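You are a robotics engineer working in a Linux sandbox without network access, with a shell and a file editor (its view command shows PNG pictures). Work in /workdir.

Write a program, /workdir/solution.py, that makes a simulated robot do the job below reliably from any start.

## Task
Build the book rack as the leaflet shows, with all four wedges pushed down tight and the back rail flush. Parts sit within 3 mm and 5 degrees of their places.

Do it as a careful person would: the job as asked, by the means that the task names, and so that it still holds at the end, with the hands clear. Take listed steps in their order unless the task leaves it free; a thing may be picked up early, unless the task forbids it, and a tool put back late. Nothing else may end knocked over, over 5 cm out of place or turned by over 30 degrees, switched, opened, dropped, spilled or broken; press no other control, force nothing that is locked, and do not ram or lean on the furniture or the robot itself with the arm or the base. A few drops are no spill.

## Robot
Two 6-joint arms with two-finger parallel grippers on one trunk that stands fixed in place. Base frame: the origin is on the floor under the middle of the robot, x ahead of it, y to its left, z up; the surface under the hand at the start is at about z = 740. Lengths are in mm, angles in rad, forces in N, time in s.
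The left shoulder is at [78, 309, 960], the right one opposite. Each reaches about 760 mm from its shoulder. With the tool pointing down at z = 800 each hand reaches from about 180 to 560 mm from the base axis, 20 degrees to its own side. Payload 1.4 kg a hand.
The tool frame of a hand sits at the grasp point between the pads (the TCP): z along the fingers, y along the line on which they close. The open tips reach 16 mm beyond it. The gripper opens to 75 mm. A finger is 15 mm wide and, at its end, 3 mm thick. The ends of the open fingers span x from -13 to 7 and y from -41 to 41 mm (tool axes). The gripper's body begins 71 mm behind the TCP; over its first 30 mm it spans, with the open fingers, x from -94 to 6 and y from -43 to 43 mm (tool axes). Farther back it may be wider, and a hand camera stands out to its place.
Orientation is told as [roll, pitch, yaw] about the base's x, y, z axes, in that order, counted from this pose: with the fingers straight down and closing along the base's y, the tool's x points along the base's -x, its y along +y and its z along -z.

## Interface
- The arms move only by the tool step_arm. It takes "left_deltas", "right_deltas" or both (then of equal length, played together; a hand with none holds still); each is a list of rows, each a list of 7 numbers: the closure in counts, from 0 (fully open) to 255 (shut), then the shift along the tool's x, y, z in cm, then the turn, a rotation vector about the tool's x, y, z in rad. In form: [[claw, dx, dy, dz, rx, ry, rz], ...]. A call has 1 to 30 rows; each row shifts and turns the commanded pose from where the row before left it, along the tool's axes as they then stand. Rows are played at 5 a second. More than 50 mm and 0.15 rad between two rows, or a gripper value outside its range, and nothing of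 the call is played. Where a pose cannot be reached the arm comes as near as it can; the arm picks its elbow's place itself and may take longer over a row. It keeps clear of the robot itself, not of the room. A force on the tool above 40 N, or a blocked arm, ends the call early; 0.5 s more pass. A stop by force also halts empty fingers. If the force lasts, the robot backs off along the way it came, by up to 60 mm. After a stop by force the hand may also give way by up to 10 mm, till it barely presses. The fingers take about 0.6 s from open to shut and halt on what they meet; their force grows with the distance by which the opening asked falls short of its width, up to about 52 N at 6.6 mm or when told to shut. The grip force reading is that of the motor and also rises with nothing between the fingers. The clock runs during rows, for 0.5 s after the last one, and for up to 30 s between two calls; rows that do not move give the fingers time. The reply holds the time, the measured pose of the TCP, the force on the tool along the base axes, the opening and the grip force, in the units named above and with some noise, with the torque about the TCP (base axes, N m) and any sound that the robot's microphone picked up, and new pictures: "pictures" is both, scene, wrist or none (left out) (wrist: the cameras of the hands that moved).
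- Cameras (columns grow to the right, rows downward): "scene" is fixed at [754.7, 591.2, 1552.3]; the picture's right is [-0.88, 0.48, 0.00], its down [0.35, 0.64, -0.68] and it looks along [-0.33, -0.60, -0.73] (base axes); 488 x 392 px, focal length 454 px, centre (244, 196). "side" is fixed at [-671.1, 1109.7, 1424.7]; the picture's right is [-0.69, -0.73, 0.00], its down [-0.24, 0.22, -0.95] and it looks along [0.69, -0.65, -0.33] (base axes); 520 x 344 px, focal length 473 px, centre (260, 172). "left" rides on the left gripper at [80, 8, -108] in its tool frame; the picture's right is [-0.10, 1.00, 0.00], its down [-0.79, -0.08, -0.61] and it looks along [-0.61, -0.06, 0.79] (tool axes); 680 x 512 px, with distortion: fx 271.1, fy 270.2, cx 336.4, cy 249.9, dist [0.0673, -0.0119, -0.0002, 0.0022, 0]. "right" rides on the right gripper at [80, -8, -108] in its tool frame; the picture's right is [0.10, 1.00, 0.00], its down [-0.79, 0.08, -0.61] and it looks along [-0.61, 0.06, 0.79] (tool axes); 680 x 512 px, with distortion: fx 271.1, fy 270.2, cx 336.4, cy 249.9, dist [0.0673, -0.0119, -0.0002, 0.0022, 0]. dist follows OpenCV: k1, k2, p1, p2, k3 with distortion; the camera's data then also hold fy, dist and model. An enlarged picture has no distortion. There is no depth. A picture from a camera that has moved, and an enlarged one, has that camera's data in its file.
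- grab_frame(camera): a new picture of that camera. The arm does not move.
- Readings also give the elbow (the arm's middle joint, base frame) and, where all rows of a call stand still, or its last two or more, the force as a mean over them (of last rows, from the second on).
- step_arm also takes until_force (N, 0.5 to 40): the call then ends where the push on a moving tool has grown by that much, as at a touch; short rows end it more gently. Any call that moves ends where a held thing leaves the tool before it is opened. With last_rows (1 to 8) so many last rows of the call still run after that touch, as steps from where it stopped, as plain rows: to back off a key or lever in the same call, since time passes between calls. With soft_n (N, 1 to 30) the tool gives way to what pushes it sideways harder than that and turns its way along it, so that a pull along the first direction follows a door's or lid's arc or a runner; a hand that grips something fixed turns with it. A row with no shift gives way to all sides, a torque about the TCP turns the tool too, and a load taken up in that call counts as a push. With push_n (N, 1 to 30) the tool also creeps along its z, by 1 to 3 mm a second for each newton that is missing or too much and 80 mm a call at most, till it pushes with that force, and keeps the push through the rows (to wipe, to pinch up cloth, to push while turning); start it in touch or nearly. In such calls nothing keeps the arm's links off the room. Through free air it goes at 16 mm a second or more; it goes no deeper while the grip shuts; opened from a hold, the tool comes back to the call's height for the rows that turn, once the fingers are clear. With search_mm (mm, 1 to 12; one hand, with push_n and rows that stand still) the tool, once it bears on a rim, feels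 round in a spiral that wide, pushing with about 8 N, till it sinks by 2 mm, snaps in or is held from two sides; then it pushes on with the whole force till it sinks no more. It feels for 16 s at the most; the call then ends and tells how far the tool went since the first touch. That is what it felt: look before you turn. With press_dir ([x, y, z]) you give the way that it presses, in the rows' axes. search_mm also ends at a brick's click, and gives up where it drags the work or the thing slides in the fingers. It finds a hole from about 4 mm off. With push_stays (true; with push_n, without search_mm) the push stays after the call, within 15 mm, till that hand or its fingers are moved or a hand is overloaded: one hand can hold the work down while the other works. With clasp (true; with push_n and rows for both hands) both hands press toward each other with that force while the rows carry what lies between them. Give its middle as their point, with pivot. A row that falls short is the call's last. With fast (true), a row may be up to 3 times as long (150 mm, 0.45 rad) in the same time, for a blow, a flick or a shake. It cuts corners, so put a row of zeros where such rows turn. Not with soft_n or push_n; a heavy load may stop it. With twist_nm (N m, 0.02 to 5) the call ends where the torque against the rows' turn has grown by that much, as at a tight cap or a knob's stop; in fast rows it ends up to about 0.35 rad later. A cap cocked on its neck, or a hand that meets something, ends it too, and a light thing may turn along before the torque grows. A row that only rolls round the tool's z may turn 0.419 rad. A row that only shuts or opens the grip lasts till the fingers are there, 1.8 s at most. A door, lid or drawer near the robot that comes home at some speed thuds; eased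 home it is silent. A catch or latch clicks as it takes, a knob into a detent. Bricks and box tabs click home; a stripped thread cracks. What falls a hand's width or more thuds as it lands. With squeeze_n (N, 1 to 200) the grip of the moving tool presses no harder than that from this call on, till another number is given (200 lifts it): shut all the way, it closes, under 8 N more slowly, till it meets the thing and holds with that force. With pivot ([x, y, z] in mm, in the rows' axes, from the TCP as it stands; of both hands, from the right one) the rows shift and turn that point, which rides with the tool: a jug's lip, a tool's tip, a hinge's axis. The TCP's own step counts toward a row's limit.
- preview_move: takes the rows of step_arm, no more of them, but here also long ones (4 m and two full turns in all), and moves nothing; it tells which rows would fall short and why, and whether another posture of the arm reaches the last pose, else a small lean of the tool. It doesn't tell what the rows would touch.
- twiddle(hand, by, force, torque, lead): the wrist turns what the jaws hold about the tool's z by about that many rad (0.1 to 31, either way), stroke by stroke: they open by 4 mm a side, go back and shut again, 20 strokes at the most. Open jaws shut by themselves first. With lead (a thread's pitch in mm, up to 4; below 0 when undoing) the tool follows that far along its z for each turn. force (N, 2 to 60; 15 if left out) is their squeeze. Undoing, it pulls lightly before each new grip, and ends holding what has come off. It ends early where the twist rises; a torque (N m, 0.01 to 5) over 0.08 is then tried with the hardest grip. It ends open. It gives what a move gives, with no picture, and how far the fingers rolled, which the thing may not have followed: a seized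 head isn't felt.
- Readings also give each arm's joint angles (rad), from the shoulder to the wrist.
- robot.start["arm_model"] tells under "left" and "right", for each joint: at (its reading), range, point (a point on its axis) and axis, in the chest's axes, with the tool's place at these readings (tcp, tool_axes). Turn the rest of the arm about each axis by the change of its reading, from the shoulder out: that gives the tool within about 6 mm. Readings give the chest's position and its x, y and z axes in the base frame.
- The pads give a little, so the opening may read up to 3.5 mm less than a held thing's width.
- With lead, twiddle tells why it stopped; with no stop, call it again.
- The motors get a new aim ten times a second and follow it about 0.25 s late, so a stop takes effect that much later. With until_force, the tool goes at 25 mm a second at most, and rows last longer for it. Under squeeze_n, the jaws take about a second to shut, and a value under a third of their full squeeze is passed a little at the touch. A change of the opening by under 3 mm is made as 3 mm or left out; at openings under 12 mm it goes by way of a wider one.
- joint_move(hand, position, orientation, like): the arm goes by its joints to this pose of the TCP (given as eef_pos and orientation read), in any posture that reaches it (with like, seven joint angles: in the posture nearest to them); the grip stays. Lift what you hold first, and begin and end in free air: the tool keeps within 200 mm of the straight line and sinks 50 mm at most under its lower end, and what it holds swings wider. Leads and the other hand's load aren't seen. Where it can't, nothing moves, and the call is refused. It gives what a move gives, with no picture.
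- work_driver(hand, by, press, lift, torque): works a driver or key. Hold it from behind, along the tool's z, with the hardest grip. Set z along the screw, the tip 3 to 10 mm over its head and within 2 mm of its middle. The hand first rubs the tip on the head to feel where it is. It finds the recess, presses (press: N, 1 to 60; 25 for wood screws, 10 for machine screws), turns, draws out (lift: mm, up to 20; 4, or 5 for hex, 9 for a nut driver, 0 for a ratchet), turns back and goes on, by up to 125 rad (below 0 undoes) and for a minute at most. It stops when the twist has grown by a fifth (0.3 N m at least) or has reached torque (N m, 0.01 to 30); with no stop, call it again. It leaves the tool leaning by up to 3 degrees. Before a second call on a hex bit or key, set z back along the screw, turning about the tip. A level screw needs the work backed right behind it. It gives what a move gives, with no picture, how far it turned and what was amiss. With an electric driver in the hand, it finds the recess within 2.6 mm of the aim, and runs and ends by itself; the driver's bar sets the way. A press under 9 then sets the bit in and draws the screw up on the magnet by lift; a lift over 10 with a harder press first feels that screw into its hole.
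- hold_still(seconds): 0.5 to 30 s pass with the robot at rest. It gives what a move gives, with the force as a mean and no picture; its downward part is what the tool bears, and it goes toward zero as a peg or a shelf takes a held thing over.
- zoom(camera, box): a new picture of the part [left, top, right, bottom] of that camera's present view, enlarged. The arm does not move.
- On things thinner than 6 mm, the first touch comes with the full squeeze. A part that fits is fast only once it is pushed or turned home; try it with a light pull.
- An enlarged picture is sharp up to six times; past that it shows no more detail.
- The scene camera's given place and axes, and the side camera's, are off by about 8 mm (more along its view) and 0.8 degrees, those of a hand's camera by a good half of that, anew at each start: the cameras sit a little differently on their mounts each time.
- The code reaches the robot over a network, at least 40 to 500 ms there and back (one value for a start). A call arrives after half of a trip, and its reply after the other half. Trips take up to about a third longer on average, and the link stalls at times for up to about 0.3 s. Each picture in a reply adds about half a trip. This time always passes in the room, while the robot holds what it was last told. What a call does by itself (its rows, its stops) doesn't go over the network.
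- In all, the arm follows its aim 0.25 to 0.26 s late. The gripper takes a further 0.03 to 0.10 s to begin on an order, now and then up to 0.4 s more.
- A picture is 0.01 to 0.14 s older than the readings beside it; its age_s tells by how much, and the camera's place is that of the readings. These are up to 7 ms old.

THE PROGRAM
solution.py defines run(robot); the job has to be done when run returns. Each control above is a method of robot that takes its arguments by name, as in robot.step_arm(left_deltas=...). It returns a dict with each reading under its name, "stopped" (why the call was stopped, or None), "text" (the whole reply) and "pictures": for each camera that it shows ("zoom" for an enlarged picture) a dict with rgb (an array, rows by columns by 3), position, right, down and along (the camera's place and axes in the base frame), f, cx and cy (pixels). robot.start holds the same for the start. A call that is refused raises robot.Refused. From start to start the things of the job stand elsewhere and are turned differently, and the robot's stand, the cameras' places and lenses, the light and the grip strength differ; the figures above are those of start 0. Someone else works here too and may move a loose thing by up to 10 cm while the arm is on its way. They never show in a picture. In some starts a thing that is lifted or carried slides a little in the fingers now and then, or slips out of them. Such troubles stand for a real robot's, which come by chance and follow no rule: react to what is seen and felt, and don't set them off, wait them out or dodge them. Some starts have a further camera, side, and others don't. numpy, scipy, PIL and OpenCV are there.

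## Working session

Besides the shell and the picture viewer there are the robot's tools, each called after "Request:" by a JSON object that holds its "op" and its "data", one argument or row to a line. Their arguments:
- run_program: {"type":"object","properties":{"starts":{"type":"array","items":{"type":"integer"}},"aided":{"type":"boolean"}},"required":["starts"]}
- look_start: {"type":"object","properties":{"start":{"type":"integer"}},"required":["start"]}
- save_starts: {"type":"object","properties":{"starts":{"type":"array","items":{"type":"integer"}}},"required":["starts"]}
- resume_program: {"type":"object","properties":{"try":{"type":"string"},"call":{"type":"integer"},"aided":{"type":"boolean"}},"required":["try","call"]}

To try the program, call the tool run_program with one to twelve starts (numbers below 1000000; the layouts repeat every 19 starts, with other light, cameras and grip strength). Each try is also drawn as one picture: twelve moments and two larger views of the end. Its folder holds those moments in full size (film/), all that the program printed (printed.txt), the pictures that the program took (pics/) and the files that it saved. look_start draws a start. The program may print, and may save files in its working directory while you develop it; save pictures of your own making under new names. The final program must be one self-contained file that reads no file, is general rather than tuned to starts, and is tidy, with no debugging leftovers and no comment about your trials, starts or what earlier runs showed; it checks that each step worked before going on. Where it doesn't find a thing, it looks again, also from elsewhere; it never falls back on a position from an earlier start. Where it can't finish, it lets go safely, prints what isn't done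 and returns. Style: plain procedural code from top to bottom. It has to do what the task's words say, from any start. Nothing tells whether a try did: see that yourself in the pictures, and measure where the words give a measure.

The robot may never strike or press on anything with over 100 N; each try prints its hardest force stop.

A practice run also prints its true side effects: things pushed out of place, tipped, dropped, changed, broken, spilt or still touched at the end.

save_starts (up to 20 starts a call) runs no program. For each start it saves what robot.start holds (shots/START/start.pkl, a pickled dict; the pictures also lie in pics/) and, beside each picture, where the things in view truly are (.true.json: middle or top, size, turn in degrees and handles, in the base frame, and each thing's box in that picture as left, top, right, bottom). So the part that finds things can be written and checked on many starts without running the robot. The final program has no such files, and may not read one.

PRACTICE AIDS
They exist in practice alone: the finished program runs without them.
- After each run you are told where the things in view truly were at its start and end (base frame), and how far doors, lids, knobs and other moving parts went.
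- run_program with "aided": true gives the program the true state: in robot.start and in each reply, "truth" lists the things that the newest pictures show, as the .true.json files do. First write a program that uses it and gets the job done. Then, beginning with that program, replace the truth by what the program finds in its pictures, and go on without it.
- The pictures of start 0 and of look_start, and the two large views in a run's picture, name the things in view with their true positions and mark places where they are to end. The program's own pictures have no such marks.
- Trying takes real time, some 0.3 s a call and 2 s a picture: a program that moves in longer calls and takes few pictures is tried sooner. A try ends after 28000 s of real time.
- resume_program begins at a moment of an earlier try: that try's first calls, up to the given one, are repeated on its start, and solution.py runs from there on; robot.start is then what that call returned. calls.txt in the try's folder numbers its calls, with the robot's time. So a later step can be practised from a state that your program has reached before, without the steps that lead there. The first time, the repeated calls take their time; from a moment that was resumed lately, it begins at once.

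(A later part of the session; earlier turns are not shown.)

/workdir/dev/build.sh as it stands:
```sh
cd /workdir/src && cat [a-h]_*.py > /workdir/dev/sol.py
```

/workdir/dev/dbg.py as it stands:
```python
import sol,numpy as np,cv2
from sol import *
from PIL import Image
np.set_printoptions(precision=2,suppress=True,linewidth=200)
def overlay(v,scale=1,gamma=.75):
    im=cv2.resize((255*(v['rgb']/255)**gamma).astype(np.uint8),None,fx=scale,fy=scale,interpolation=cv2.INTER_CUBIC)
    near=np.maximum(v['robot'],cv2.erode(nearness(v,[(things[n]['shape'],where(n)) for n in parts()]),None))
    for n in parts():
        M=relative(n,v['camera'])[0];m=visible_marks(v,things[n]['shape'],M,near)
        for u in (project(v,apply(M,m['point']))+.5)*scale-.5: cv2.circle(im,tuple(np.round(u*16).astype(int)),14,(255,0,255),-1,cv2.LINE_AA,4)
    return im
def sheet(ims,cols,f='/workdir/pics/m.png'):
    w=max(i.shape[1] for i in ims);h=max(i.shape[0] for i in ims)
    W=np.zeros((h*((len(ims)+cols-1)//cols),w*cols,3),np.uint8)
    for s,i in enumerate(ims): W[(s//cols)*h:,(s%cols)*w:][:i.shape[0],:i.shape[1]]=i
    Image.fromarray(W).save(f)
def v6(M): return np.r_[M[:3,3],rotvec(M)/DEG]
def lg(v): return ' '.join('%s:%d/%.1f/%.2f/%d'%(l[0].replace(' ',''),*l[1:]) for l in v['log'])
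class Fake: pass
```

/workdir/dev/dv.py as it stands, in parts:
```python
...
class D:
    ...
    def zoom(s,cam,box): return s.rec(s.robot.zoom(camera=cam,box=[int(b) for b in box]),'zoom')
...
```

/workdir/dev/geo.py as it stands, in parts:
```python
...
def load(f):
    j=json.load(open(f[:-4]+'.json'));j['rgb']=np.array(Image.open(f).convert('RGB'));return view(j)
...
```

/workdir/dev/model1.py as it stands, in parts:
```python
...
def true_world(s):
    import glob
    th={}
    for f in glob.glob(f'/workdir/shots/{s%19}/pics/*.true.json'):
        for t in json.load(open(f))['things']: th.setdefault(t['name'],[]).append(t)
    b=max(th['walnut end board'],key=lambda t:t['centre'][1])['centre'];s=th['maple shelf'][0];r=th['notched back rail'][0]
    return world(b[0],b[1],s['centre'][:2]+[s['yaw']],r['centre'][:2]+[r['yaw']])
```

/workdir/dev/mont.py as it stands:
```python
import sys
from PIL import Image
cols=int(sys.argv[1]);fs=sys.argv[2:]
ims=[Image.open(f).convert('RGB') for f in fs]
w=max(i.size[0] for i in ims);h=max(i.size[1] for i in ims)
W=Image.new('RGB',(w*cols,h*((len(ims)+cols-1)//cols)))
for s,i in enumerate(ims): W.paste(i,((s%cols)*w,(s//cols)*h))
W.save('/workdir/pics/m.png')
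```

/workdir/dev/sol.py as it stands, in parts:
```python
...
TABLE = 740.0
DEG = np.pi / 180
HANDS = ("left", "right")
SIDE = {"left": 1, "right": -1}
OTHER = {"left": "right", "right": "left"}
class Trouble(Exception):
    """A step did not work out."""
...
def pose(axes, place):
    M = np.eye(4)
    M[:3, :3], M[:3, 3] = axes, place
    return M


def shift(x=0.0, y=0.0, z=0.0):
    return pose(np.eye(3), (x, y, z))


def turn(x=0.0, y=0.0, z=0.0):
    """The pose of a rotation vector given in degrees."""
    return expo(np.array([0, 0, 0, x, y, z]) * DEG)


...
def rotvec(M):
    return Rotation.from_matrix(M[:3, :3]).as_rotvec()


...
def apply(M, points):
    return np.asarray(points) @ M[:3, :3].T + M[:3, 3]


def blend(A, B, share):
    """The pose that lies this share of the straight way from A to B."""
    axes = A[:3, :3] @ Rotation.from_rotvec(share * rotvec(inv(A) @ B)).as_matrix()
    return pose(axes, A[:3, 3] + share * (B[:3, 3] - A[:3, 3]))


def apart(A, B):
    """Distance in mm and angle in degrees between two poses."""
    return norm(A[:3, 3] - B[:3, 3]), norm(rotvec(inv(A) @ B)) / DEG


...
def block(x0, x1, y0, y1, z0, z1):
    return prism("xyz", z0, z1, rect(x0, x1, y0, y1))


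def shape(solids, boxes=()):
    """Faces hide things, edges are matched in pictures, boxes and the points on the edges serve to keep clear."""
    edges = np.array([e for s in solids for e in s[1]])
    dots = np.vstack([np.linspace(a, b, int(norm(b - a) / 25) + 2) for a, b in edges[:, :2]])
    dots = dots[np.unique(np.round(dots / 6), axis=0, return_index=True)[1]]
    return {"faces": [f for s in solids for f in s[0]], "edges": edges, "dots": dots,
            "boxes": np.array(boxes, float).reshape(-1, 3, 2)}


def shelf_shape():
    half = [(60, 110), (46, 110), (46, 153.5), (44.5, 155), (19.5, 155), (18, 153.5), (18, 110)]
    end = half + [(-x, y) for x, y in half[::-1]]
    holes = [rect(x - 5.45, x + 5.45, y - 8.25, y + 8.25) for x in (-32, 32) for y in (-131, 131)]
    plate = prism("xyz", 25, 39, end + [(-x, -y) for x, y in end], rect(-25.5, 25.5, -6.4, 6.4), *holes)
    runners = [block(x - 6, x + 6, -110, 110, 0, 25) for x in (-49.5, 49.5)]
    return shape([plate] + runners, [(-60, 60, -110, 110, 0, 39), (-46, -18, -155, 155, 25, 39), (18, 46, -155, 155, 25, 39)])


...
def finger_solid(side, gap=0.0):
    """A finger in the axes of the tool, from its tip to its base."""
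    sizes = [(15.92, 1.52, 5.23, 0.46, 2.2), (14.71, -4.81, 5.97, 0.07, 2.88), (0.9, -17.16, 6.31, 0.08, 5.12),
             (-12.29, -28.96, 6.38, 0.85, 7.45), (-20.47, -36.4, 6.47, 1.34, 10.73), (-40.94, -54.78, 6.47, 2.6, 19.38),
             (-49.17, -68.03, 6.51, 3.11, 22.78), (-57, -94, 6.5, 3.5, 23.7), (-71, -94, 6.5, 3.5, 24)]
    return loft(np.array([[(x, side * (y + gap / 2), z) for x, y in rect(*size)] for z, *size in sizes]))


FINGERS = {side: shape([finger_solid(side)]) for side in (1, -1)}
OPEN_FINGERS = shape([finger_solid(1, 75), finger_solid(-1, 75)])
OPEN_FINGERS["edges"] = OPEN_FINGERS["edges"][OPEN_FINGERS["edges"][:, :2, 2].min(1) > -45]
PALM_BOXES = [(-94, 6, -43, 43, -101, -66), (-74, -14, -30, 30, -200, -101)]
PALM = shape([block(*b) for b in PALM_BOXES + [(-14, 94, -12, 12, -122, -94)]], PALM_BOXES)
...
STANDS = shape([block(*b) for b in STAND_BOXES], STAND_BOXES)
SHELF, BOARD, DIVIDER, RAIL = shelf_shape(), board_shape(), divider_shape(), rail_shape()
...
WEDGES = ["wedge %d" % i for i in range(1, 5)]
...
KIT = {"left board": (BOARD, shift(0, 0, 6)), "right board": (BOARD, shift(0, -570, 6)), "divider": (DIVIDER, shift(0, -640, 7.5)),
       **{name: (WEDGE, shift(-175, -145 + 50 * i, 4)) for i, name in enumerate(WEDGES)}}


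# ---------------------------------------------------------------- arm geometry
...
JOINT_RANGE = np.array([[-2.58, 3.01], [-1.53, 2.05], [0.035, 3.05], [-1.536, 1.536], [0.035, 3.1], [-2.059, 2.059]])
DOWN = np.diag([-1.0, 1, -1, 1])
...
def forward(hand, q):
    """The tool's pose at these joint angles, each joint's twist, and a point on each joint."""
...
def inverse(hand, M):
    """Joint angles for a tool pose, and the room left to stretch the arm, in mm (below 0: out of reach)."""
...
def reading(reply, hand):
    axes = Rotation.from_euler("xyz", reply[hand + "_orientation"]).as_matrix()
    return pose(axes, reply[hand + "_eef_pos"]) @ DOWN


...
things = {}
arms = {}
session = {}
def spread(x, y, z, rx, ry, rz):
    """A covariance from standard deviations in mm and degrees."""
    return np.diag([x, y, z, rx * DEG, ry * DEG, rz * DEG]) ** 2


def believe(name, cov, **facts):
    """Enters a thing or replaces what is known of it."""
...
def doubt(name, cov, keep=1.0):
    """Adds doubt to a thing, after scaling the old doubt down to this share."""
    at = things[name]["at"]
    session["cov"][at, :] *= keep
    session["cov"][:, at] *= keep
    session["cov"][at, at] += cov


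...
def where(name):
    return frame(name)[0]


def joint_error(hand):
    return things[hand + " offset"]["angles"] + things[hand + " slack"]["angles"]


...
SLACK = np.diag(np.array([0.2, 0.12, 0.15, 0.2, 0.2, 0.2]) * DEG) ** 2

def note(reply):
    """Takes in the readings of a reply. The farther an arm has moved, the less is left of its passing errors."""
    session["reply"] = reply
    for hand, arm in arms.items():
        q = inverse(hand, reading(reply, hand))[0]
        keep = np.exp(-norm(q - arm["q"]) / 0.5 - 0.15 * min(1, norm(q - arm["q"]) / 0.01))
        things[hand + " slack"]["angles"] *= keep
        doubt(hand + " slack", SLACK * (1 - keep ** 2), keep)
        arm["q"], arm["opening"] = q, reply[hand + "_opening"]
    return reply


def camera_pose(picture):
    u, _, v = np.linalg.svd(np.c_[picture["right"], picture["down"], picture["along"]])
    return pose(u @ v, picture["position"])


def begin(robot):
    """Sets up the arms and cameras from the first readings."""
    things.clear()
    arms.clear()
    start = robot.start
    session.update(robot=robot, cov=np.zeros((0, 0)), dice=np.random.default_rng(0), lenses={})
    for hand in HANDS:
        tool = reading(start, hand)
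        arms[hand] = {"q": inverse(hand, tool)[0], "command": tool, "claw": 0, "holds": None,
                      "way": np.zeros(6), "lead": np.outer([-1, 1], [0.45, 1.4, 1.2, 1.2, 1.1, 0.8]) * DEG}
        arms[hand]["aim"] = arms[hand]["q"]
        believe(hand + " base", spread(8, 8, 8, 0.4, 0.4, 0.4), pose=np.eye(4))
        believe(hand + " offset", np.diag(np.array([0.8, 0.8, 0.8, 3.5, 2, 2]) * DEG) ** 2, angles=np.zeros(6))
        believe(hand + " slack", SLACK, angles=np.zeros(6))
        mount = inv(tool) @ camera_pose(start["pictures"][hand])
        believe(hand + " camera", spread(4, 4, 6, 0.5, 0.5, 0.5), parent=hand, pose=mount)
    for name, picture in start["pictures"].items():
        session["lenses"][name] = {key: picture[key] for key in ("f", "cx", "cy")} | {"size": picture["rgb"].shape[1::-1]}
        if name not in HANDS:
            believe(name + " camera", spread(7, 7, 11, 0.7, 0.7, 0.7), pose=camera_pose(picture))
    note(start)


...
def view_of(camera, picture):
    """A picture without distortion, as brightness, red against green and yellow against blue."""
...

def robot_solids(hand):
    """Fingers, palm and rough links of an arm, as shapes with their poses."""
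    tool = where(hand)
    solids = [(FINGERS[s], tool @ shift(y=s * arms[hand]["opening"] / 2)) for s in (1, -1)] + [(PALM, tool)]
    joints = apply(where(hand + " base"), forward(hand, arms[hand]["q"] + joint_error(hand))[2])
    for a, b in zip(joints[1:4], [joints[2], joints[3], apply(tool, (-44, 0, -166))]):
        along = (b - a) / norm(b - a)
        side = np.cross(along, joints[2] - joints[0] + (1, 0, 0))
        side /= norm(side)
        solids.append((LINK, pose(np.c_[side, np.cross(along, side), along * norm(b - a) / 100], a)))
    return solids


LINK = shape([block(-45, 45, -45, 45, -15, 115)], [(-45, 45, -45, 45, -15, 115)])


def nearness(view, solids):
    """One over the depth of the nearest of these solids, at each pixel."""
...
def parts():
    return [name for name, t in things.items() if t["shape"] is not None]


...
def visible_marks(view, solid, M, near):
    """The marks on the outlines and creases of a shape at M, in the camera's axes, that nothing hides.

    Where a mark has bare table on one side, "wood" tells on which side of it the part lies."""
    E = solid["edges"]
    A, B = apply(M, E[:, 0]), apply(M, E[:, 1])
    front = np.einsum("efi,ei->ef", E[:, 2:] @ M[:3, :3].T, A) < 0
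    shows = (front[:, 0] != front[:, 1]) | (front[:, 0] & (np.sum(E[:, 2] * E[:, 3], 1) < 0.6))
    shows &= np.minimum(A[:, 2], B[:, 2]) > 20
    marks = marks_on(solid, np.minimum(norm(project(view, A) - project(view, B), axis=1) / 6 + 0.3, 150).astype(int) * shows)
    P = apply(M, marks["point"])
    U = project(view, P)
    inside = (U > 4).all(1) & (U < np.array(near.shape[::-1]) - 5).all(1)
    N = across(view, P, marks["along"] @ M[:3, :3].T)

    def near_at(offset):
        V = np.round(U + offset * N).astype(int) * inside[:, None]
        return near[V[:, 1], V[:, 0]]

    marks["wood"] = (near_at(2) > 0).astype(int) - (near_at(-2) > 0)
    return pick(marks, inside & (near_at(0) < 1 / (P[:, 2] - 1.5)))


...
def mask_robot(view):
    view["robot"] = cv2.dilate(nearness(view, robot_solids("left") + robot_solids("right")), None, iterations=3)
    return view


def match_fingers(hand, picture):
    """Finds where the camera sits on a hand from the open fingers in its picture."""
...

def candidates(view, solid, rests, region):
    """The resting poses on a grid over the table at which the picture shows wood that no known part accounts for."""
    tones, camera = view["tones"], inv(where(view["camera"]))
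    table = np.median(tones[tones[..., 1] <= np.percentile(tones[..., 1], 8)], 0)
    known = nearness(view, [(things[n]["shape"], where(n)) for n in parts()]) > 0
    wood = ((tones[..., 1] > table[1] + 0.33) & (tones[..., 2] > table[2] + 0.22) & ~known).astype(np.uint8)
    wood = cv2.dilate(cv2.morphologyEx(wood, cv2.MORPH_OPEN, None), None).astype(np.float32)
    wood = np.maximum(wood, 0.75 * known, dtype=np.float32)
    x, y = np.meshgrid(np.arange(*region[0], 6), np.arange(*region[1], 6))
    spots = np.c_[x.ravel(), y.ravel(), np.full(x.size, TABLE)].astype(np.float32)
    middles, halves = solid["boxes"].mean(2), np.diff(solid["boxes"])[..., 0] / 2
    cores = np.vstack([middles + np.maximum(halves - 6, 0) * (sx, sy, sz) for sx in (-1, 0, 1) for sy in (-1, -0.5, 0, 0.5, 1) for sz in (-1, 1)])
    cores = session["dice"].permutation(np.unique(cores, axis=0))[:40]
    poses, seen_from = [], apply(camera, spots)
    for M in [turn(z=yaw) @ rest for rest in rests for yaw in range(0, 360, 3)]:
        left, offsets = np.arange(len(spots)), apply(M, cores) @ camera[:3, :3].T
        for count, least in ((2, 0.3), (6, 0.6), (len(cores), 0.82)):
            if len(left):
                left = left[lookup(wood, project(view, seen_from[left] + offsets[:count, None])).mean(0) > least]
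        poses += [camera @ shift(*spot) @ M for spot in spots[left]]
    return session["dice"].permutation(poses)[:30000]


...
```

```bash
cd /workdir/src; python3 - <<'E'
s=open('a_geo.py').read()
s=s.replace('''def shape(solids, boxes=()):''','''def shape(solids, boxes=(), wooden=True):''')
s=s.replace('''"boxes": np.array(boxes, float).reshape(-1, 3, 2)}''','''"boxes": np.array(boxes, float).reshape(-1, 3, 2), "wooden": wooden}''')
s=s.replace("int(norm(b - a) / 25) + 2","int(norm(b - a) / 14) + 2").replace("np.round(dots / 6)","np.round(dots / 5)")
s=s.replace("finger_solid(-1, 75)])","finger_solid(-1, 75)], wooden=False)")
s=s.replace('''def shelf_shape():''','''def joined(*placed):
    """One shape out of several, each shifted to its place."""
    solids = [([([loop + M[:3, 3] for loop in loops], n) for loops, n in s["faces"]], s["edges"] + np.outer((1, 1, 0, 0), M[:3, 3]))
              for s, M in placed]
    return shape(solids, np.vstack([s["boxes"] + M[:3, 3:] for s, M in placed]))


def shelf_shape():''')
s=s.replace('''for i, name in enumerate(WEDGES)}}
''','''for i, name in enumerate(WEDGES)}}
FULL_STANDS = joined((STANDS, np.eye(4)), *KIT.values())
''')
s=s.replace("PALM_BOXES = [","LINK = shape([block(-45, 45, -45, 45, -15, 115)], [(-45, 45, -45, 45, -15, 115)])\nPALM_BOXES = [")
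open('a_geo.py','w').write(s)
s=open('d_vision.py').read()
s=s.replace('''LINK = shape([block(-45, 45, -45, 45, -15, 115)], [(-45, 45, -45, 45, -15, 115)])


''','')
s=s.replace('''marks["wood"] = (near_at(2) > 0).astype(int) - (near_at(-2) > 0)''','''marks["wood"] = ((near_at(2) > 0).astype(int) - (near_at(-2) > 0)) * solid["wooden"]''')
s=s.replace('''    for M in [turn(z=yaw) @ rest for rest in rests for yaw in range(0, 360, 3)]:''','''    for M in rests:''')
s=s.replace('''def candidates(view''','''def turned(rests, most=180, step=3):
    """These resting poses, turned every way about the upright."""
    return [turn(z=yaw) @ rest for rest in rests for yaw in np.arange(-most, most, step)]


def candidates(view''')
s=s.replace('''def robot_solids(hand):
    """Fingers, palm and rough links of an arm, as shapes with their poses."""
    tool = where(hand)
    solids = [(FINGERS[s], tool @ shift(y=s * arms[hand]["opening"] / 2)) for s in (1, -1)] + [(PALM, tool)]
''','''def gripper_solids(tool, opening):
    return [(FINGERS[s], tool @ shift(y=s * opening / 2)) for s in (1, -1)] + [(PALM, tool)]


def robot_solids(hand):
    """Fingers, palm and rough links of an arm, as shapes with their poses."""
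    tool = where(hand)
    solids = gripper_solids(tool, arms[hand]["opening"])
''')
s+='''def photograph(camera, middle=None, times=2.0):
    """A new view, enlarged round a point in the room if one is given."""
    robot, lens = session["robot"], session["lenses"][camera]
    if middle is None:
        picture = robot.grab_frame(camera=camera)["pictures"][camera]
    else:
        P, size = apply(inv(where(camera + " camera")), middle), np.array(lens["size"])
        half = size / (2 * times)
        U = np.clip(P[:2] / max(P[2], 1) * lens["f"] + (lens["cx"], lens["cy"]), half, size - half)
        picture = robot.zoom(camera=camera, box=[int(u) for u in (*(U - half), *(U + half))])["pictures"]["zoom"]
    if camera in HANDS:
        note_tool(camera, camera_pose(picture) @ inv(arms[camera]["mount"]))
    return mask_robot(view_of(camera, picture))


def look(camera, middle=None, times=2.0):
    """Takes a picture and fits the parts in it. Gives the share of each part's edges that fit."""
    view = photograph(camera, middle, times)
    session["view"] = view  # DEV
    return match_all(view)


'''
open('d_vision.py','w').write(s)
s=open('c_filter.py').read()
i=s.index("def note(");j=s.index("def camera_pose")
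s=s[:i]+'''def note_tool(hand, tool):
    """Takes in a reading of the tool's pose. The farther an arm has moved, the less is left of its passing errors."""
    q = inverse(hand, tool)[0]
    moved = max(0, norm(q - arms[hand]["q"]) - 0.002)
    keep = np.exp(-moved / 0.5 - 0.15 * min(1, moved / 0.01))
    things[hand + " slack"]["angles"] *= keep
    doubt(hand + " slack", SLACK * (1 - keep ** 2), keep)
    arms[hand]["q"] = q


def note(reply):
    for hand in HANDS:
        note_tool(hand, reading(reply, hand))
        arms[hand]["opening"] = reply[hand + "_opening"]
    return reply


'''+s[j:]
s=s.replace('''        mount = inv(tool) @ camera_pose(start["pictures"][hand])
''','''        mount = arms[hand]["mount"] = inv(tool) @ camera_pose(start["pictures"][hand])
''')
s=s.replace("spread(4, 4, 6, 0.5, 0.5, 0.5)","spread(3.5, 3.5, 7, 0.4, 0.4, 0.4)")
open('c_filter.py','w').write(s)
E
cat > e_motion.py <<'E'
# ---------------------------------------------------------------- moving

FRICTION = np.array([0.45, 1.4, 1.2, 1.2, 1.1, 0.8]) * DEG
UP = np.array([0, 0, 1.0])
# Room that the arms keep out of, counted from the stands: the leaflet behind and the other kit to the left.
KEEP_OUT = np.array([(165, 450, -650, 50, 0, 40), (200, 450, -650, 50, 0, 280), (-220, 150, 215, 900, 0, 25),
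                     (-220, 150, 420, 900, 0, 180)], float).reshape(-1, 3, 2)


def aimed(heading, lean):
    """The tool's axes when it leans so far from straight down, pointing toward this heading, its camera behind."""
    return turn(z=heading) @ turn(y=-lean) @ DOWN


def joints_for(hand, tool):
    """The joint readings at which the tool truly has this pose, kept within the joints' ranges."""
    q = inverse(hand, inv(where(hand + " base")) @ tool)[0] - joint_error(hand)
    q[2] = max(q[2], 0.45)
    return np.clip(q, JOINT_RANGE[:, 0] + 0.035, JOINT_RANGE[:, 1] - 0.035)


def tool_at(hand, q):
    return where(hand + " base") @ forward(hand, q + joint_error(hand))[0]


def strain(hand, tool):
    """How near a pose is to the end of the arm's reach or of a joint's range: 0 is easy, over 1 is too near."""
    q, room = inverse(hand, inv(where(hand + " base")) @ tool)
    q = q - joint_error(hand)
    free = np.minimum(q - JOINT_RANGE[:, 0], JOINT_RANGE[:, 1] - q).min()
    return max(0, (0.35 - free) / 0.29, (60 - room) / 52, (q[2] - 2.5) / 0.3, (abs(q[0]) - 1.1) / 0.4, (abs(q[4] - np.pi / 2) - 0.9) / 0.4)


def obstacles(hand, leaving_out=()):
    """The boxes of all that a hand must not touch, each with the pose that leads from the room into its axes."""
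    boxes = [(things[n]["shape"]["boxes"], where(n)) for n in parts() if n not in leaving_out and n != arms[hand]["holds"]]
    boxes += [(solid["boxes"], M) for solid, M in robot_solids(OTHER[hand]) if len(solid["boxes"])]
    if "stands" in parts():
        boxes.append((KEEP_OUT, where("stands")))
    return [(b, inv(M)) for b, M in boxes]


def gap(dots, boxes):
    """The least distance from points in the room to boxes; below 0 inside one."""
    least = 200.0
    for b, M in boxes:
        out = np.abs(apply(M, dots)[:, None] - b.mean(2)) - np.diff(b)[..., 0] / 2
        least = min(least, np.min(norm(np.maximum(out, 0), axis=2) + np.minimum(out.max(2), 0)))
    return least


def hand_dots(hand, opening):
    """Points all over the gripper and what it holds, in the tool's axes."""
    solids, held = gripper_solids(np.eye(4), opening), arms[hand]["holds"]
    if held:
        solids.append((things[held]["shape"], things[held]["pose"]))
    return np.vstack([apply(M, solid["dots"]) for solid, M in solids])


def send(hand, commands, **options):
    """Plays joint commands as rows. Gives why the arm was stopped, or None."""
    arm, rows, poses = arms[hand], [], []
    last = arm["command"]
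    for q in commands:
        goal, start = forward(hand, np.clip(q, JOINT_RANGE[:, 0] + 0.005, JOINT_RANGE[:, 1] - 0.005))[0], last
        distance, angle = apart(start, goal)
        count = int(max(distance / 45, angle / 8)) + 1
        for i in range(count):
            step = inv(last) @ blend(start, goal, (i + 1) / count)
            move, twist = np.round(step[:3, 3] / 10, 2), np.round(rotvec(step), 3)
            last = last @ pose(cv2.Rodrigues(twist)[0], move * 10)
            rows.append([arm["claw"], *move.tolist(), *twist.tolist()])
            poses.append(last)
    for i in range(0, len(rows), 30):
        reply = note(session["robot"].step_arm(**{hand + "_deltas": rows[i:i + 30]}, **options))
        arm["command"] = poses[i:i + 30][-1]
        if reply["stopped"]:
            arm.update(command=reading(reply, hand), aim=arm["q"], way=np.zeros(6))
            return reply["stopped"]
    return None


def led(hand, path):
    """The commands that take the arm along these joint readings: each joint is led by as much as friction holds it back."""
    arm, commands = arms[hand], []
    for q in path:
        arm["way"], arm["aim"] = np.clip(arm["way"] + (q - arm["aim"]) / 0.001, -1, 1), q
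        commands.append(q + arm["lead"].mean(0) + arm["way"] * np.diff(arm["lead"], axis=0)[0] / 2)
    return commands


def rest(hand):
    """The commands that let the arm come to rest and then take the lead off."""
    arm = arms[hand]
    commands = led(hand, [arm["aim"]])
    arm["way"] = np.zeros(6)
    return commands + led(hand, [arm["aim"]])


def line(hand, stops, speed):
    """Joint readings along straight lines from the present aim through these tool poses, at so many mm a row."""
    path, start = [], tool_at(hand, arms[hand]["aim"])
    for stop in stops:
        distance, angle = apart(start, stop)
        count = int(max(distance, 4 * angle) / speed) + 1
        path += [joints_for(hand, blend(start, stop, (i + 1) / count)) for i in range(count)]
        start = stop
    return path


def glide(hand, *stops, speed=6):
    """Moves along straight lines."""
    return send(hand, led(hand, line(hand, stops, speed)) + rest(hand))


def route(hand, goal, level):
    """Joint readings that lead up to a level, across and down to the goal."""
    start = tool_at(hand, arms[hand]["aim"])
    over = [joints_for(hand, shift(z=max(0, level - M[2, 3])) @ M) for M in (start, goal)]
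    stops, path = [arms[hand]["aim"], *over, joints_for(hand, goal)], [arms[hand]["aim"]]
    for a, b in zip(stops, stops[1:]):
        if norm(b - a) > 1e-4:
            count = int(max(np.abs(b - a).max() / 0.075, apart(tool_at(hand, a), tool_at(hand, b))[0] / 22)) + 2
            path += [a + (b - a) * (1 - np.cos(np.pi * (i + 1) / count)) / 2 for i in range(count)]
    return path


def travel(hand, goal, margin=22):
    """Goes to a tool pose by the lowest way that keeps clear of everything."""
    boxes, dots = obstacles(hand), hand_dots(hand, arms[hand]["opening"])
    lowest, options = min(goal[2, 3], where(hand)[2, 3]), []
    for lift in (0, 25, 50, 80, 110, 145, 180, 230):
        path = route(hand, goal, lowest + lift)
        tools = [tool_at(hand, q) for q in path]
        gaps = np.array([min(gap(apply(M, dots), boxes), apply(M, dots)[:, 2].min() - TABLE + 10) for M in tools])
        ends = [gaps[k] - 2 + 0.15 * np.array([apart(M, tools[k])[0] for M in tools]) for k in (0, -1)]
        options.append((np.max(np.minimum(margin, np.minimum(*ends)) - gaps), lift, path))
        if options[-1][0] <= 0:
            break
    short, _, path = min(options, key=lambda option: option[0])
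    if short > margin - 6:
        raise Trouble("the %s hand has no clear way" % hand)
    if send(hand, led(hand, path[1:]) + rest(hand)):
        raise Trouble("the %s hand was stopped on its way" % hand)


def run_up(hand, goal, direction):
    """Joint readings that back off a little and come to a pose with every joint turning as it will for a move this way."""
    q = joints_for(hand, goal)
    way = np.where(joints_for(hand, shift(*direction) @ goal) >= q, 1, -1)
    return [q - way * FRICTION * share for share in (0.4, 0.8, 0.8, 0.79, 0.55, 0.3, 0.1, 0)]


def settle(hand, goal, direction=-UP, within=0.8):
    """Brings the tool to a pose in free air as exactly as it will go, learning the joints' friction."""
    arm = arms[hand]
    for _ in range(3):
        commands = led(hand, run_up(hand, goal, direction))
        side = (arm["way"] > 0).astype(int), np.arange(6)
        if send(hand, commands + commands[-1:] + rest(hand)):
            raise Trouble("the %s hand was stopped" % hand)
        arm["lead"][side] += 0.8 * np.clip(arm["aim"] - arm["q"], -FRICTION, FRICTION)
        session["dev"]("settle", hand, (arm["aim"] - arm["q"]) / DEG, apart(where(hand), goal))  # DEV
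        distance, angle = apart(where(hand), goal)
        if distance < within and angle < within / 2:
            break


def set_claw(hand, opening):
    arms[hand]["claw"] = int(np.clip(round(255 * (1 - opening / 75)), 0, 255))
    note(session["robot"].step_arm(**{hand + "_deltas": [[arms[hand]["claw"], 0, 0, 0, 0, 0, 0]] * 3}))


def park(hand):
    travel(hand, shift(250, 450 * SIDE[hand], 1000) @ aimed(0, 8))


def camera_toward(hand, target, heading, tilt, distance):
    """The tool pose from which the hand's camera sees a point past the fingers, looking so far from straight down."""
    axes = aimed(heading, tilt - 18)
    return shift(*target) @ axes @ shift(*-(arms[hand]["mount"][:3, 3] + distance * np.array([-np.sin(18 * DEG), 0, np.cos(18 * DEG)])))


E
cat > /workdir/dev/hook.py <<'E'
"""dev harness: logs, overlays, checkpoints"""
import sys,pickle,time,os,traceback,copy
import sol,dbg,numpy as np,cv2
from sol import *
from dbg import v6,lg
class Rec:
    def __init__(s,robot,n=0): s.robot=robot;s.start=robot.start;s.n=n;s.t=0;s.pics=0;s.last=robot.start;s.log=[]
    def __getattr__(s,k):
        f=getattr(s.robot,k)
        if k=='Refused' or not callable(f): return f
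        def g(**kw):
            r=f(**kw);s.n+=1;s.t=r.get('t',s.t);s.pics+=len(r.get('pictures',{}))
            if 't' in r:
                s.last=r;s.log.append((s.n,k,kw,{a:b for a,b in r.items() if a not in('pictures','text')},{h:dict(c=arms[h]['command'],aim=arms[h]['aim']) for h in arms}))
            if r.get('stopped'): dev('STOPPED',k,r['stopped'])
            for a,b in r.items():
                if 'sound' in a.lower() or 'hear' in a.lower() or 'micro' in a.lower(): dev('SOUND',a,b)
            if 'truth' in r: s.truth=r['truth']
            return r
        return g
R=None;T0=time.time()
def dev(*a):
    with open('dev.txt','a') as f: print('%d %.0f'%(R.n,R.t),*[round(x,2) if isinstance(x,float) else (np.array(x) if isinstance(x,tuple) else x) for x in a],file=f)
def state(): return copy.deepcopy((things,arms,{k:v for k,v in session.items() if k not in('robot','view','dev')}))
def restore(st):
    st=copy.deepcopy(st)
    things.clear();things.update(st[0]);arms.clear();arms.update(st[1]);session.update(st[2])
    for n,t in things.items():
        if t['shape'] is not None: t['shape']=SH(n)
def SH(n): return sol.KIT[n][0] if n in sol.KIT else {'shelf':sol.SHELF,'rail':sol.RAIL,'stands':sol.STANDS}[n]
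def slim():
    st=({n:dict(t,shape=None if t['shape'] is None else 1) for n,t in things.items()},arms,{k:v for k,v in session.items() if k not in('robot','view','dev')})
    return copy.deepcopy(st)
def checkpoint(tag=''):
    os.makedirs('ck',exist_ok=True);pickle.dump(slim(),open('ck/%04d.pkl'%R.n,'wb'));dev('CHECKPOINT',tag,'real %.0f'%(time.time()-T0))
def install(robot,ck=None):
    global R
    R=Rec(robot,int(os.path.basename(ck)[:4]) if ck else 0);session['dev']=dev;os.makedirs('ov',exist_ok=True)
    ph,ma,fi=sol.photograph,sol.match_all,sol.find
    def save(v):
        cv2.imwrite('ov/%04d.jpg'%R.n,dbg.overlay(v)[...,::-1],[1,88]);dev('see',v['camera'],lg(v));v['log']=[]
    def keep(v): pickle.dump((slim(),v['camera'],v['K'],cv2.imencode('.png',v['rgb'])[1]),open('ov/%04d.pkl'%R.n,'wb'))
    def match_all(v,*a,**k): keep(v);r=ma(v,*a,**k);save(v);return r
    def find(v,*a,**k): keep(v);r=fi(v,*a,**k);save(v);return r
    sol.match_all,sol.find=match_all,find
    if ck:
        restore(pickle.load(open(ck,'rb')));session['robot']=R
    return R
def finish():
    pickle.dump(R.log,open('log.pkl','wb'));print('calls',R.n,'pics',R.pics,'t',R.t,'real %.0f'%(time.time()-T0))
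E
cat > f_steps.py <<'E'
# ---------------------------------------------------------------- getting to know the table

WORKSPACE = ((230, 740), (-520, 620))
UPRIGHT = [np.eye(4)]


def find_kit(view):
    """Searches a view for whatever of the shelf, the stands and the rail is not yet known."""
    if "shelf" not in parts():
        find(view, "shelf", SHELF, turned(UPRIGHT, 90), WORKSPACE)
    if "stands" not in parts() and find(view, "stands", FULL_STANDS, turned(UPRIGHT, 30, 1), WORKSPACE):
        things["stands"]["shape"] = STANDS
        for name, (solid, place) in KIT.items():
            believe(name, spread(0.6, 0.4, 0.4, 0.6, 0.3, 0.5), parent="stands", pose=place, shape=solid)
    if "stands" in parts() and "rail" not in parts():
        find(view, "rail", RAIL, turned(UPRIGHT, 90, 2), ((where("stands")[0, 3] - 245, 740), WORKSPACE[1]))
    return {"shelf", "stands", "rail"} <= set(parts())


def survey():
    start = session["robot"].start
    for hand in HANDS:
        if not match_fingers(hand, start["pictures"][hand]):
            raise Trouble("the %s camera does not show its fingers" % hand)
    for hand in HANDS:
        park(hand)
    if not find_kit(photograph("scene")):
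        raise Trouble("the kit was not found")
    for hand in HANDS:
        s = SIDE[hand]
        shelf = where("shelf")[:3, 3]
        stand = apply(where("stands"), (-60, -300 + 240 * s, 0))
        toward = np.arctan2(shelf[1] - 300 * s, shelf[0] - 60) / DEG
        for target, heading, tilt, distance in ((shelf, toward, 42, 430), (stand, -20 * s, 45, 330), (shelf, toward - 35 * s, 48, 340)):
            goal = camera_toward(hand, target, heading, tilt, distance)
            session["dev"]("view", hand, goal[:3, 3], strain(hand, goal))  # DEV
            travel(hand, goal)
            look(hand)
        park(hand)


E
sh ../dev/build.sh; cat > /workdir/solution.py <<'E'
import sys
sys.path.insert(0,'/workdir/dev')
import sol,hook
from sol import *
from dbg import v6
def run(robot):
    R=hook.install(robot)
    try:
        sol.begin(R);sol.survey();hook.checkpoint('survey')
        for n in('shelf','rail','stands'): print(n,v6(where(n))[[0,1,5]])
        for h in HANDS: hook.dev(h,v6(where(h+' base')),things[h+' offset']['angles']/DEG)
    finally: hook.finish()
E
cd /workdir/dev; cat > t6.py <<'E'
from dbg import *
import pickle,model1,time
for s in (0,4,6,7,8,9,10,11,14,15,16,17):
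    r=Fake();r.start=st=pickle.load(open(f'/workdir/shots/{s}/start.pkl','rb'));W=model1.true_world(s)
    t=time.time();begin(r);o=[]
    v=mask_robot(view_of('scene',st['pictures']['scene']));find_kit(v)
    print(s,round(time.time()-t,1),lg(v),*[v6(inv(M)@where(n))[[0,1,5]].round(0) for n,M in(('shelf',W[0][1]),('stands',W[5][1]),('rail',W[1][1])) if n in parts()])
E
python3 t6.py
```

```text
0 2.2 shelf:148/1.9/0.90/1 stands:311/4.1/0.88/1 rail:36/1.4/1.00/0 [-1. -1. -0.] [-1. -1. -0.] [  2.   2. 180.]
4 3.2 shelf:130/1.8/0.89/0 stands:268/4.0/0.82/8 rail:57/1.8/0.88/0 [  5.  -8. 180.] [-3.  8.  0.] [-2.  8.  0.]
6 3.2 shelf:159/1.8/0.84/2 stands:325/3.8/0.93/2 rail:49/1.3/0.94/0 [ -4. -11.  -1.] [-6. -8. -1.] [ 14.   1. 180.]
7 2.4 shelf:99/1.6/0.85/2 stands:248/5.0/0.88/2 rail:59/1.5/0.93/0 [2. 6. 0.] [-2.  6.  0.] [2. 5. 0.]
8 2.2 shelf:161/1.8/0.82/1 stands:319/4.3/0.87/4 rail:50/1.6/0.74/0 [ -1.  -1. 179.] [ 4.  1. -1.] [  1.  -3. 179.]
9 2.4 shelf:165/1.9/0.67/1 stands:302/3.8/0.92/2 rail:46/1.5/0.83/0 [ 1. 14.  0.] [-8. 10. -0.] [-12.   7.  -0.]
10 2.1 shelf:123/1.8/0.98/4 stands:273/2.4/0.83/18 [  -3.   10. -179.] [ 5. -7.  1.]
11 2.4 shelf:139/1.8/0.96/5 stands:307/3.8/0.91/9 rail:40/1.6/0.82/0 [  4.  11. 179.] [ -2. -11.  -1.] [-7. -9. -1.]
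14 2.5 shelf:160/1.8/0.76/1 stands:310/4.4/0.91/4 rail:49/1.6/0.78/0 [  -5.   13. -180.] [  6. -11.   1.] [ 12. -10.  -0.]
15 2.0 shelf:152/1.9/0.74/0 stands:310/3.9/0.87/8 rail:41/1.3/0.93/0 [ 1. -9.  0.] [-1. -9.  0.] [ -1. -11.   0.]
16 2.0 shelf:162/1.7/0.60/2 shelf:159/1.7/0.65/2 stands:311/4.5/0.88/2 rail:60/1.3/0.95/0 [-12.  -0.  -0.] [-12.  -4.  -0.] [  14.    1. -180.]
17 1.5 shelf:161/1.8/0.81/1 stands:309/4.3/0.85/2 rail:48/1.4/0.94/0 [ 5. -0.  0.] [2. 2. 0.] [  -3.    0. -180.]
```

Request:
{"op": "run_program", "data": {
  "starts": [16,3]
}}

```text
start 16: the program ran to its end; ended at 54 s after 17 calls; force stops 0; side effects: none; picture: runs/011_start16/film.png
truly, at the start (base frame, mm): maple shelf middle [544.0, -61.0, 759.0], turned 108.0 degrees; walnut end board middle [515.0, 255.0, 806.0], turned -90.0 degrees; walnut end board middle [515.0, -315.0, 806.0], turned -90.0 degrees; cherry wedge middle [340.0, 260.0, 782.0], turned -90.0 degrees; cherry wedge middle [340.0, 210.0, 782.0], turned -90.0 degrees; cherry wedge middle [340.0, 160.0, 782.0], turned -90.0 degrees; cherry wedge middle [340.0, 110.0, 782.0], turned -90.0 degrees; cherry divider middle [515.0, -385.0, 793.0], turned -90.0 degrees; notched back rail middle [315.0, -62.0, 754.0], turned -74.0 degrees; cherry cap middle [370.0, 490.0, 749.0], turned -90.0 degrees; cherry cap middle [425.0, 490.0, 749.0], turned -90.0 degrees; cherry cap middle [480.0, 490.0, 749.0], turned -90.0 degrees
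truly, at the end (base frame, mm): maple shelf middle [544.0, -61.0, 759.0], turned 108.0 degrees; walnut end board middle [515.0, 255.0, 806.0], turned -90.0 degrees; walnut end board middle [515.0, -315.0, 806.0], turned -90.0 degrees; cherry wedge middle [340.0, 260.0, 782.0], turned -90.0 degrees; cherry wedge middle [340.0, 210.0, 782.0], turned -90.0 degrees; cherry wedge middle [340.0, 160.0, 782.0], turned -90.0 degrees; cherry wedge middle [340.0, 110.0, 782.0], turned -90.0 degrees; cherry divider middle [515.0, -385.0, 793.0], turned -90.0 degrees; notched back rail middle [315.0, -62.0, 754.0], turned -74.0 degrees; cherry cap middle [370.0, 490.0, 749.0], turned -90.0 degrees; cherry cap middle [425.0, 490.0, 749.0], turned -90.0 degrees; notched strip middle [370.0, 600.0, 748.0], turned -90.0 degrees; cherry cap middle [480.0, 490.0, 749.0], turned -90.0 degrees; notched strip middle [425.0, 600.0, 748.0], turned -90.0 degrees; grooved post middle [370.0, 730.0, 826.0], turned 180.0 degrees; notched strip middle [480.0, 600.0, 748.0], turned -90.0 degrees
shelf [531.06 -68.    17.14]
rail [301.65 -67.55  15.8 ]
stands [504.27 248.53  -0.46]
calls 17 pics 7 t 53.7 real 52

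start 3: the program crashed; ended at 7 s after 2 calls; force stops 0; side effects: none; picture: runs/011_start3/film.png
truly, at the start (base frame, mm): maple shelf middle [521.0, 83.0, 759.0], turned 96.0 degrees; walnut end board middle [565.0, 405.0, 806.0], turned -90.0 degrees; walnut end board middle [565.0, -165.0, 806.0], turned -90.0 degrees; cherry wedge middle [390.0, 410.0, 782.0], turned -90.0 degrees; cherry wedge middle [390.0, 360.0, 782.0], turned -90.0 degrees; cherry wedge middle [390.0, 310.0, 782.0], turned -90.0 degrees; cherry wedge middle [390.0, 260.0, 782.0], turned -90.0 degrees; cherry divider middle [565.0, -235.0, 793.0], turned -90.0 degrees; notched back rail middle [378.0, -49.0, 754.0], turned 73.0 degrees
truly, at the end (base frame, mm): maple shelf middle [521.0, 83.0, 759.0], turned 96.0 degrees; walnut end board middle [565.0, 405.0, 806.0], turned -90.0 degrees; walnut end board middle [565.0, -165.0, 806.0], turned -90.0 degrees; cherry wedge middle [390.0, 410.0, 782.0], turned -90.0 degrees; cherry wedge middle [390.0, 360.0, 782.0], turned -90.0 degrees; cherry wedge middle [390.0, 310.0, 782.0], turned -90.0 degrees; cherry wedge middle [390.0, 260.0, 782.0], turned -90.0 degrees; cherry divider middle [565.0, -235.0, 793.0], turned -90.0 degrees; notched back rail middle [378.0, -49.0, 754.0], turned 73.0 degrees; cherry cap middle [420.0, 640.0, 749.0], turned -90.0 degrees; cherry cap middle [475.0, 640.0, 749.0], turned -90.0 degrees; cherry cap middle [530.0, 640.0, 749.0], turned -90.0 degrees; notched strip middle [420.0, 750.0, 748.0], turned -90.0 degrees
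calls 2 pics 0 t 6.9 real 7
Traceback (most recent call last):
  File "solution.py", line 9, in run
    sol.begin(R);sol.survey();hook.checkpoint('survey')
                 ~~~~~~~~~~^^
  File "/workdir/dev/sol.py", line 890, in survey
    park(hand)
    ~~~~^^^^^^
  File "/workdir/dev/sol.py", line 856, in park
    travel(hand, shift(250, 450 * SIDE[hand], 1000) @ aimed(0, 8))
    ~~~~~~^^^^^^^^^^^^^^^^^^^^^^^^^^^^^^^^^^^^^^^^^^^^^^^^^^^^^^^^
  File "/workdir/dev/sol.py", line 825, in travel
    raise Trouble("the %s hand was stopped on its way" % hand)
sol.Trouble: the right hand was stopped on its way
```

```bash
cd /workdir/runs; cat 011_start3/dev.txt 011_start3/calls.txt | cut -c1-400; cat 011_start16/dev.txt | cut -c1-330; ls 011_start16 011_start16/ov
```

```text
2 7 STOPPED step_arm stopped in row 6 (right hand): the arm was blocked; the commanded pose is now the measured one
1 5.1 s step_arm
2 6.9 s step_arm
3 10 see scene camera shelf:161/1.7/0.69/2
3 10 see scene camera stands:309/4.5/0.89/3
3 10 see scene camera rail:60/1.3/0.95/0
3 10 view left [391.99  35.04 993.71] 0
5 18 see left camera shelf:245/33.9/0.86/2 rail:112/1.0/0.93/4 rightboard:23/0.6/0.78/2 stands:68/0.9/0.87/13
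5 18 view left [333.65 224.63 913.53] 0
7 23 see left camera shelf:120/3.3/0.88/3 stands:201/1.0/0.98/11 rail:114/0.7/0.94/3 leftboard:42/1.3/0.64/1 rightboard:68/0.3/0.74/1 divider:15/0.5/0.67/1 wedge3:40/1.4/0.60/1 wedge2:37/1.3/0.73/1 wedge1:35/1.2/0.69/2 wedge4:34/1.8/0.88/0
7 23 view left [486.11  57.99 914.24] 0
9 28 see left camera shelf:264/4.5/0.87/2 rail:177/0.6/0.94/1 rightboard:54/0.2/0.70/2 stands:24/0.1/1.00/0
10 35 view right [ 375.1  -134.47  993.36] 0
12 40 see right camera shelf:229/28.8/0.96/2 stands:158/0.5/0.85/4 rightboard:114/1.1/0.77/9 leftboard:45/0.5/0.84/8 rail:110/0.3/0.92/10 wedge1:25/0.4/0.68/6 wedge2:21/0.4/0.81/5 wedge3:20/0.3/0.85/3 wedge4:17/0.3/0.76/1 divider:22/1.4/0.59/5
12 40 view right [ 331.78 -319.9   913.89] 0
14 44 see right camera shelf:169/2.5/0.91/3 stands:153/0.5/0.93/16 rail:128/0.3/0.92/3 rightboard:73/0.2/0.89/1 leftboard:78/0.2/0.69/5 divider:63/0.8/0.86/17 wedge1:24/0.2/0.29/2
14 44 view right [ 462.41 -176.19  913.85] 0
16 48 see right camera shelf:345/4.3/0.92/2 rail:128/0.5/0.89/1 stands:68/0.2/0.94/0 leftboard:30/0.2/0.67/2 wedge1:22/0.2/0.91/3 wedge2:17/0.2/0.88/2 wedge3:14/0.2/0.64/0 wedge4:13/0.2/0.77/1
17 54 CHECKPOINT survey real 52
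17 54 left [ 4.74 -0.43 -2.94  0.3  -0.13 -0.15] [ 0.33 -0.12  0.78  3.13  0.54 -0.89]
17 54 right [ 2.12  0.27 -0.63 -0.05 -0.38 -0.1 ] [-0.51  0.08  0.66  2.17  0.58 -1.85]
011_start16:
calls.txt
ck
dev.txt
film
film.png
log.pkl
ov
pics
printed.txt
solution.py

011_start16/ov:
0003.jpg
0003.pkl
0005.jpg
0005.pkl
0007.jpg
0007.pkl
0009.jpg
0009.pkl
0012.jpg
0012.pkl
0014.jpg
0014.pkl
0016.jpg
0016.pkl
```

```bash
cd /workdir/runs; python3 - <<'E'
import pickle,numpy as np
np.set_printoptions(precision=3,suppress=True,linewidth=170)
for l in pickle.load(open('011_start3/log.pkl','rb')):
    print(l[0],l[1]);print(np.array(list(l[2].values())[0])[-8:]);print({k:v for k,v in l[3].items() if 'right' in k or 'stop' in k})
E
ls 011_start3/film; cd ..; python3 dev/mont.py 2 shots/3/pics/000_scene.png shots/3/pics/000_side.png runs/011_start16/ov/0009.jpg runs/011_start16/ov/0007.jpg
```

```text
1 step_arm
[[ 0.     1.02   2.61  -0.48  -0.002 -0.02  -0.001]
 [ 0.     1.16   2.3   -0.46  -0.005 -0.019  0.   ]
 [ 0.     1.14   1.84  -0.4   -0.007 -0.016  0.001]
 [ 0.     0.97   1.34  -0.32  -0.007 -0.011 -0.   ]
 [ 0.     0.64   0.8   -0.2   -0.005 -0.008  0.   ]
 [ 0.     0.23   0.26  -0.07  -0.002 -0.002  0.   ]
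 [ 0.    -0.     0.    -0.    -0.     0.     0.   ]
 [ 0.    -0.79   0.69   0.11  -0.025 -0.003 -0.004]]
{'stopped': None, 'right_eef_pos': [287.0, -415.9, 973.9], 'right_orientation': [0.003, 0.031, -0.011], 'right_ft_force': [0.4, -0.2, 0.1], 'right_ft_torque': [0.0, 0.05, 0.04], 'right_opening': 75.0, 'right_finger_force': 0.1, 'right_joint angles': [-0.4, 0.113, 0.0, 1.737, 1.321, 1.58, -0.391], 'right_elbow': [105.8, -319.0, 1221.8]}
2 step_arm
[[ 0.     0.35  -0.3   -0.27  -0.011 -0.046 -0.007]
 [ 0.     0.86  -0.93  -0.7   -0.002 -0.043 -0.003]
 [ 0.     1.09  -1.04  -0.88   0.003 -0.054 -0.004]
 [ 0.     0.88  -0.76  -0.73   0.008 -0.042 -0.005]
 [ 0.     0.33  -0.27  -0.29   0.005 -0.016 -0.003]
 [ 0.    -0.    -0.    -0.    -0.    -0.     0.   ]
 [ 0.     0.03  -0.08  -0.01  -0.     0.031  0.009]]
{'stopped': 'stopped in row 6 (right hand): the arm was blocked; the commanded pose is now the measured one', 'right_eef_pos': [257.5, -430.0, 990.2], 'right_orientation': [0.021, -0.082, 0.049], 'right_ft_force': [-1.9, 0.8, -0.8], 'right_ft_torque': [0.05, 0.01, 0.07], 'right_opening': 75.0, 'right_finger_force': 0.2, 'right_joint angles': [-0.524, -0.049, 0.0, 1.822, 1.311, 1.51, -0.572], 'right_elbow': [66.1, -302.9, 1223.8], "right joints allow a turn about the tool's z of": [2.793, -1.571], 'the right forearm leant on something, up to 24 N': '', 'stops so far': 1, 'stopped in row 6 (right hand)': 'the arm was blocked; the commanded pose is now the measured one'}
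00_0s.png
01_0s.png
02_0s.png
03_5s.png
04_5s.png
05_5s.png
06_5s.png
07_5s.png
08_5s.png
09_7s.png
10_7s.png
11_7s.png
```

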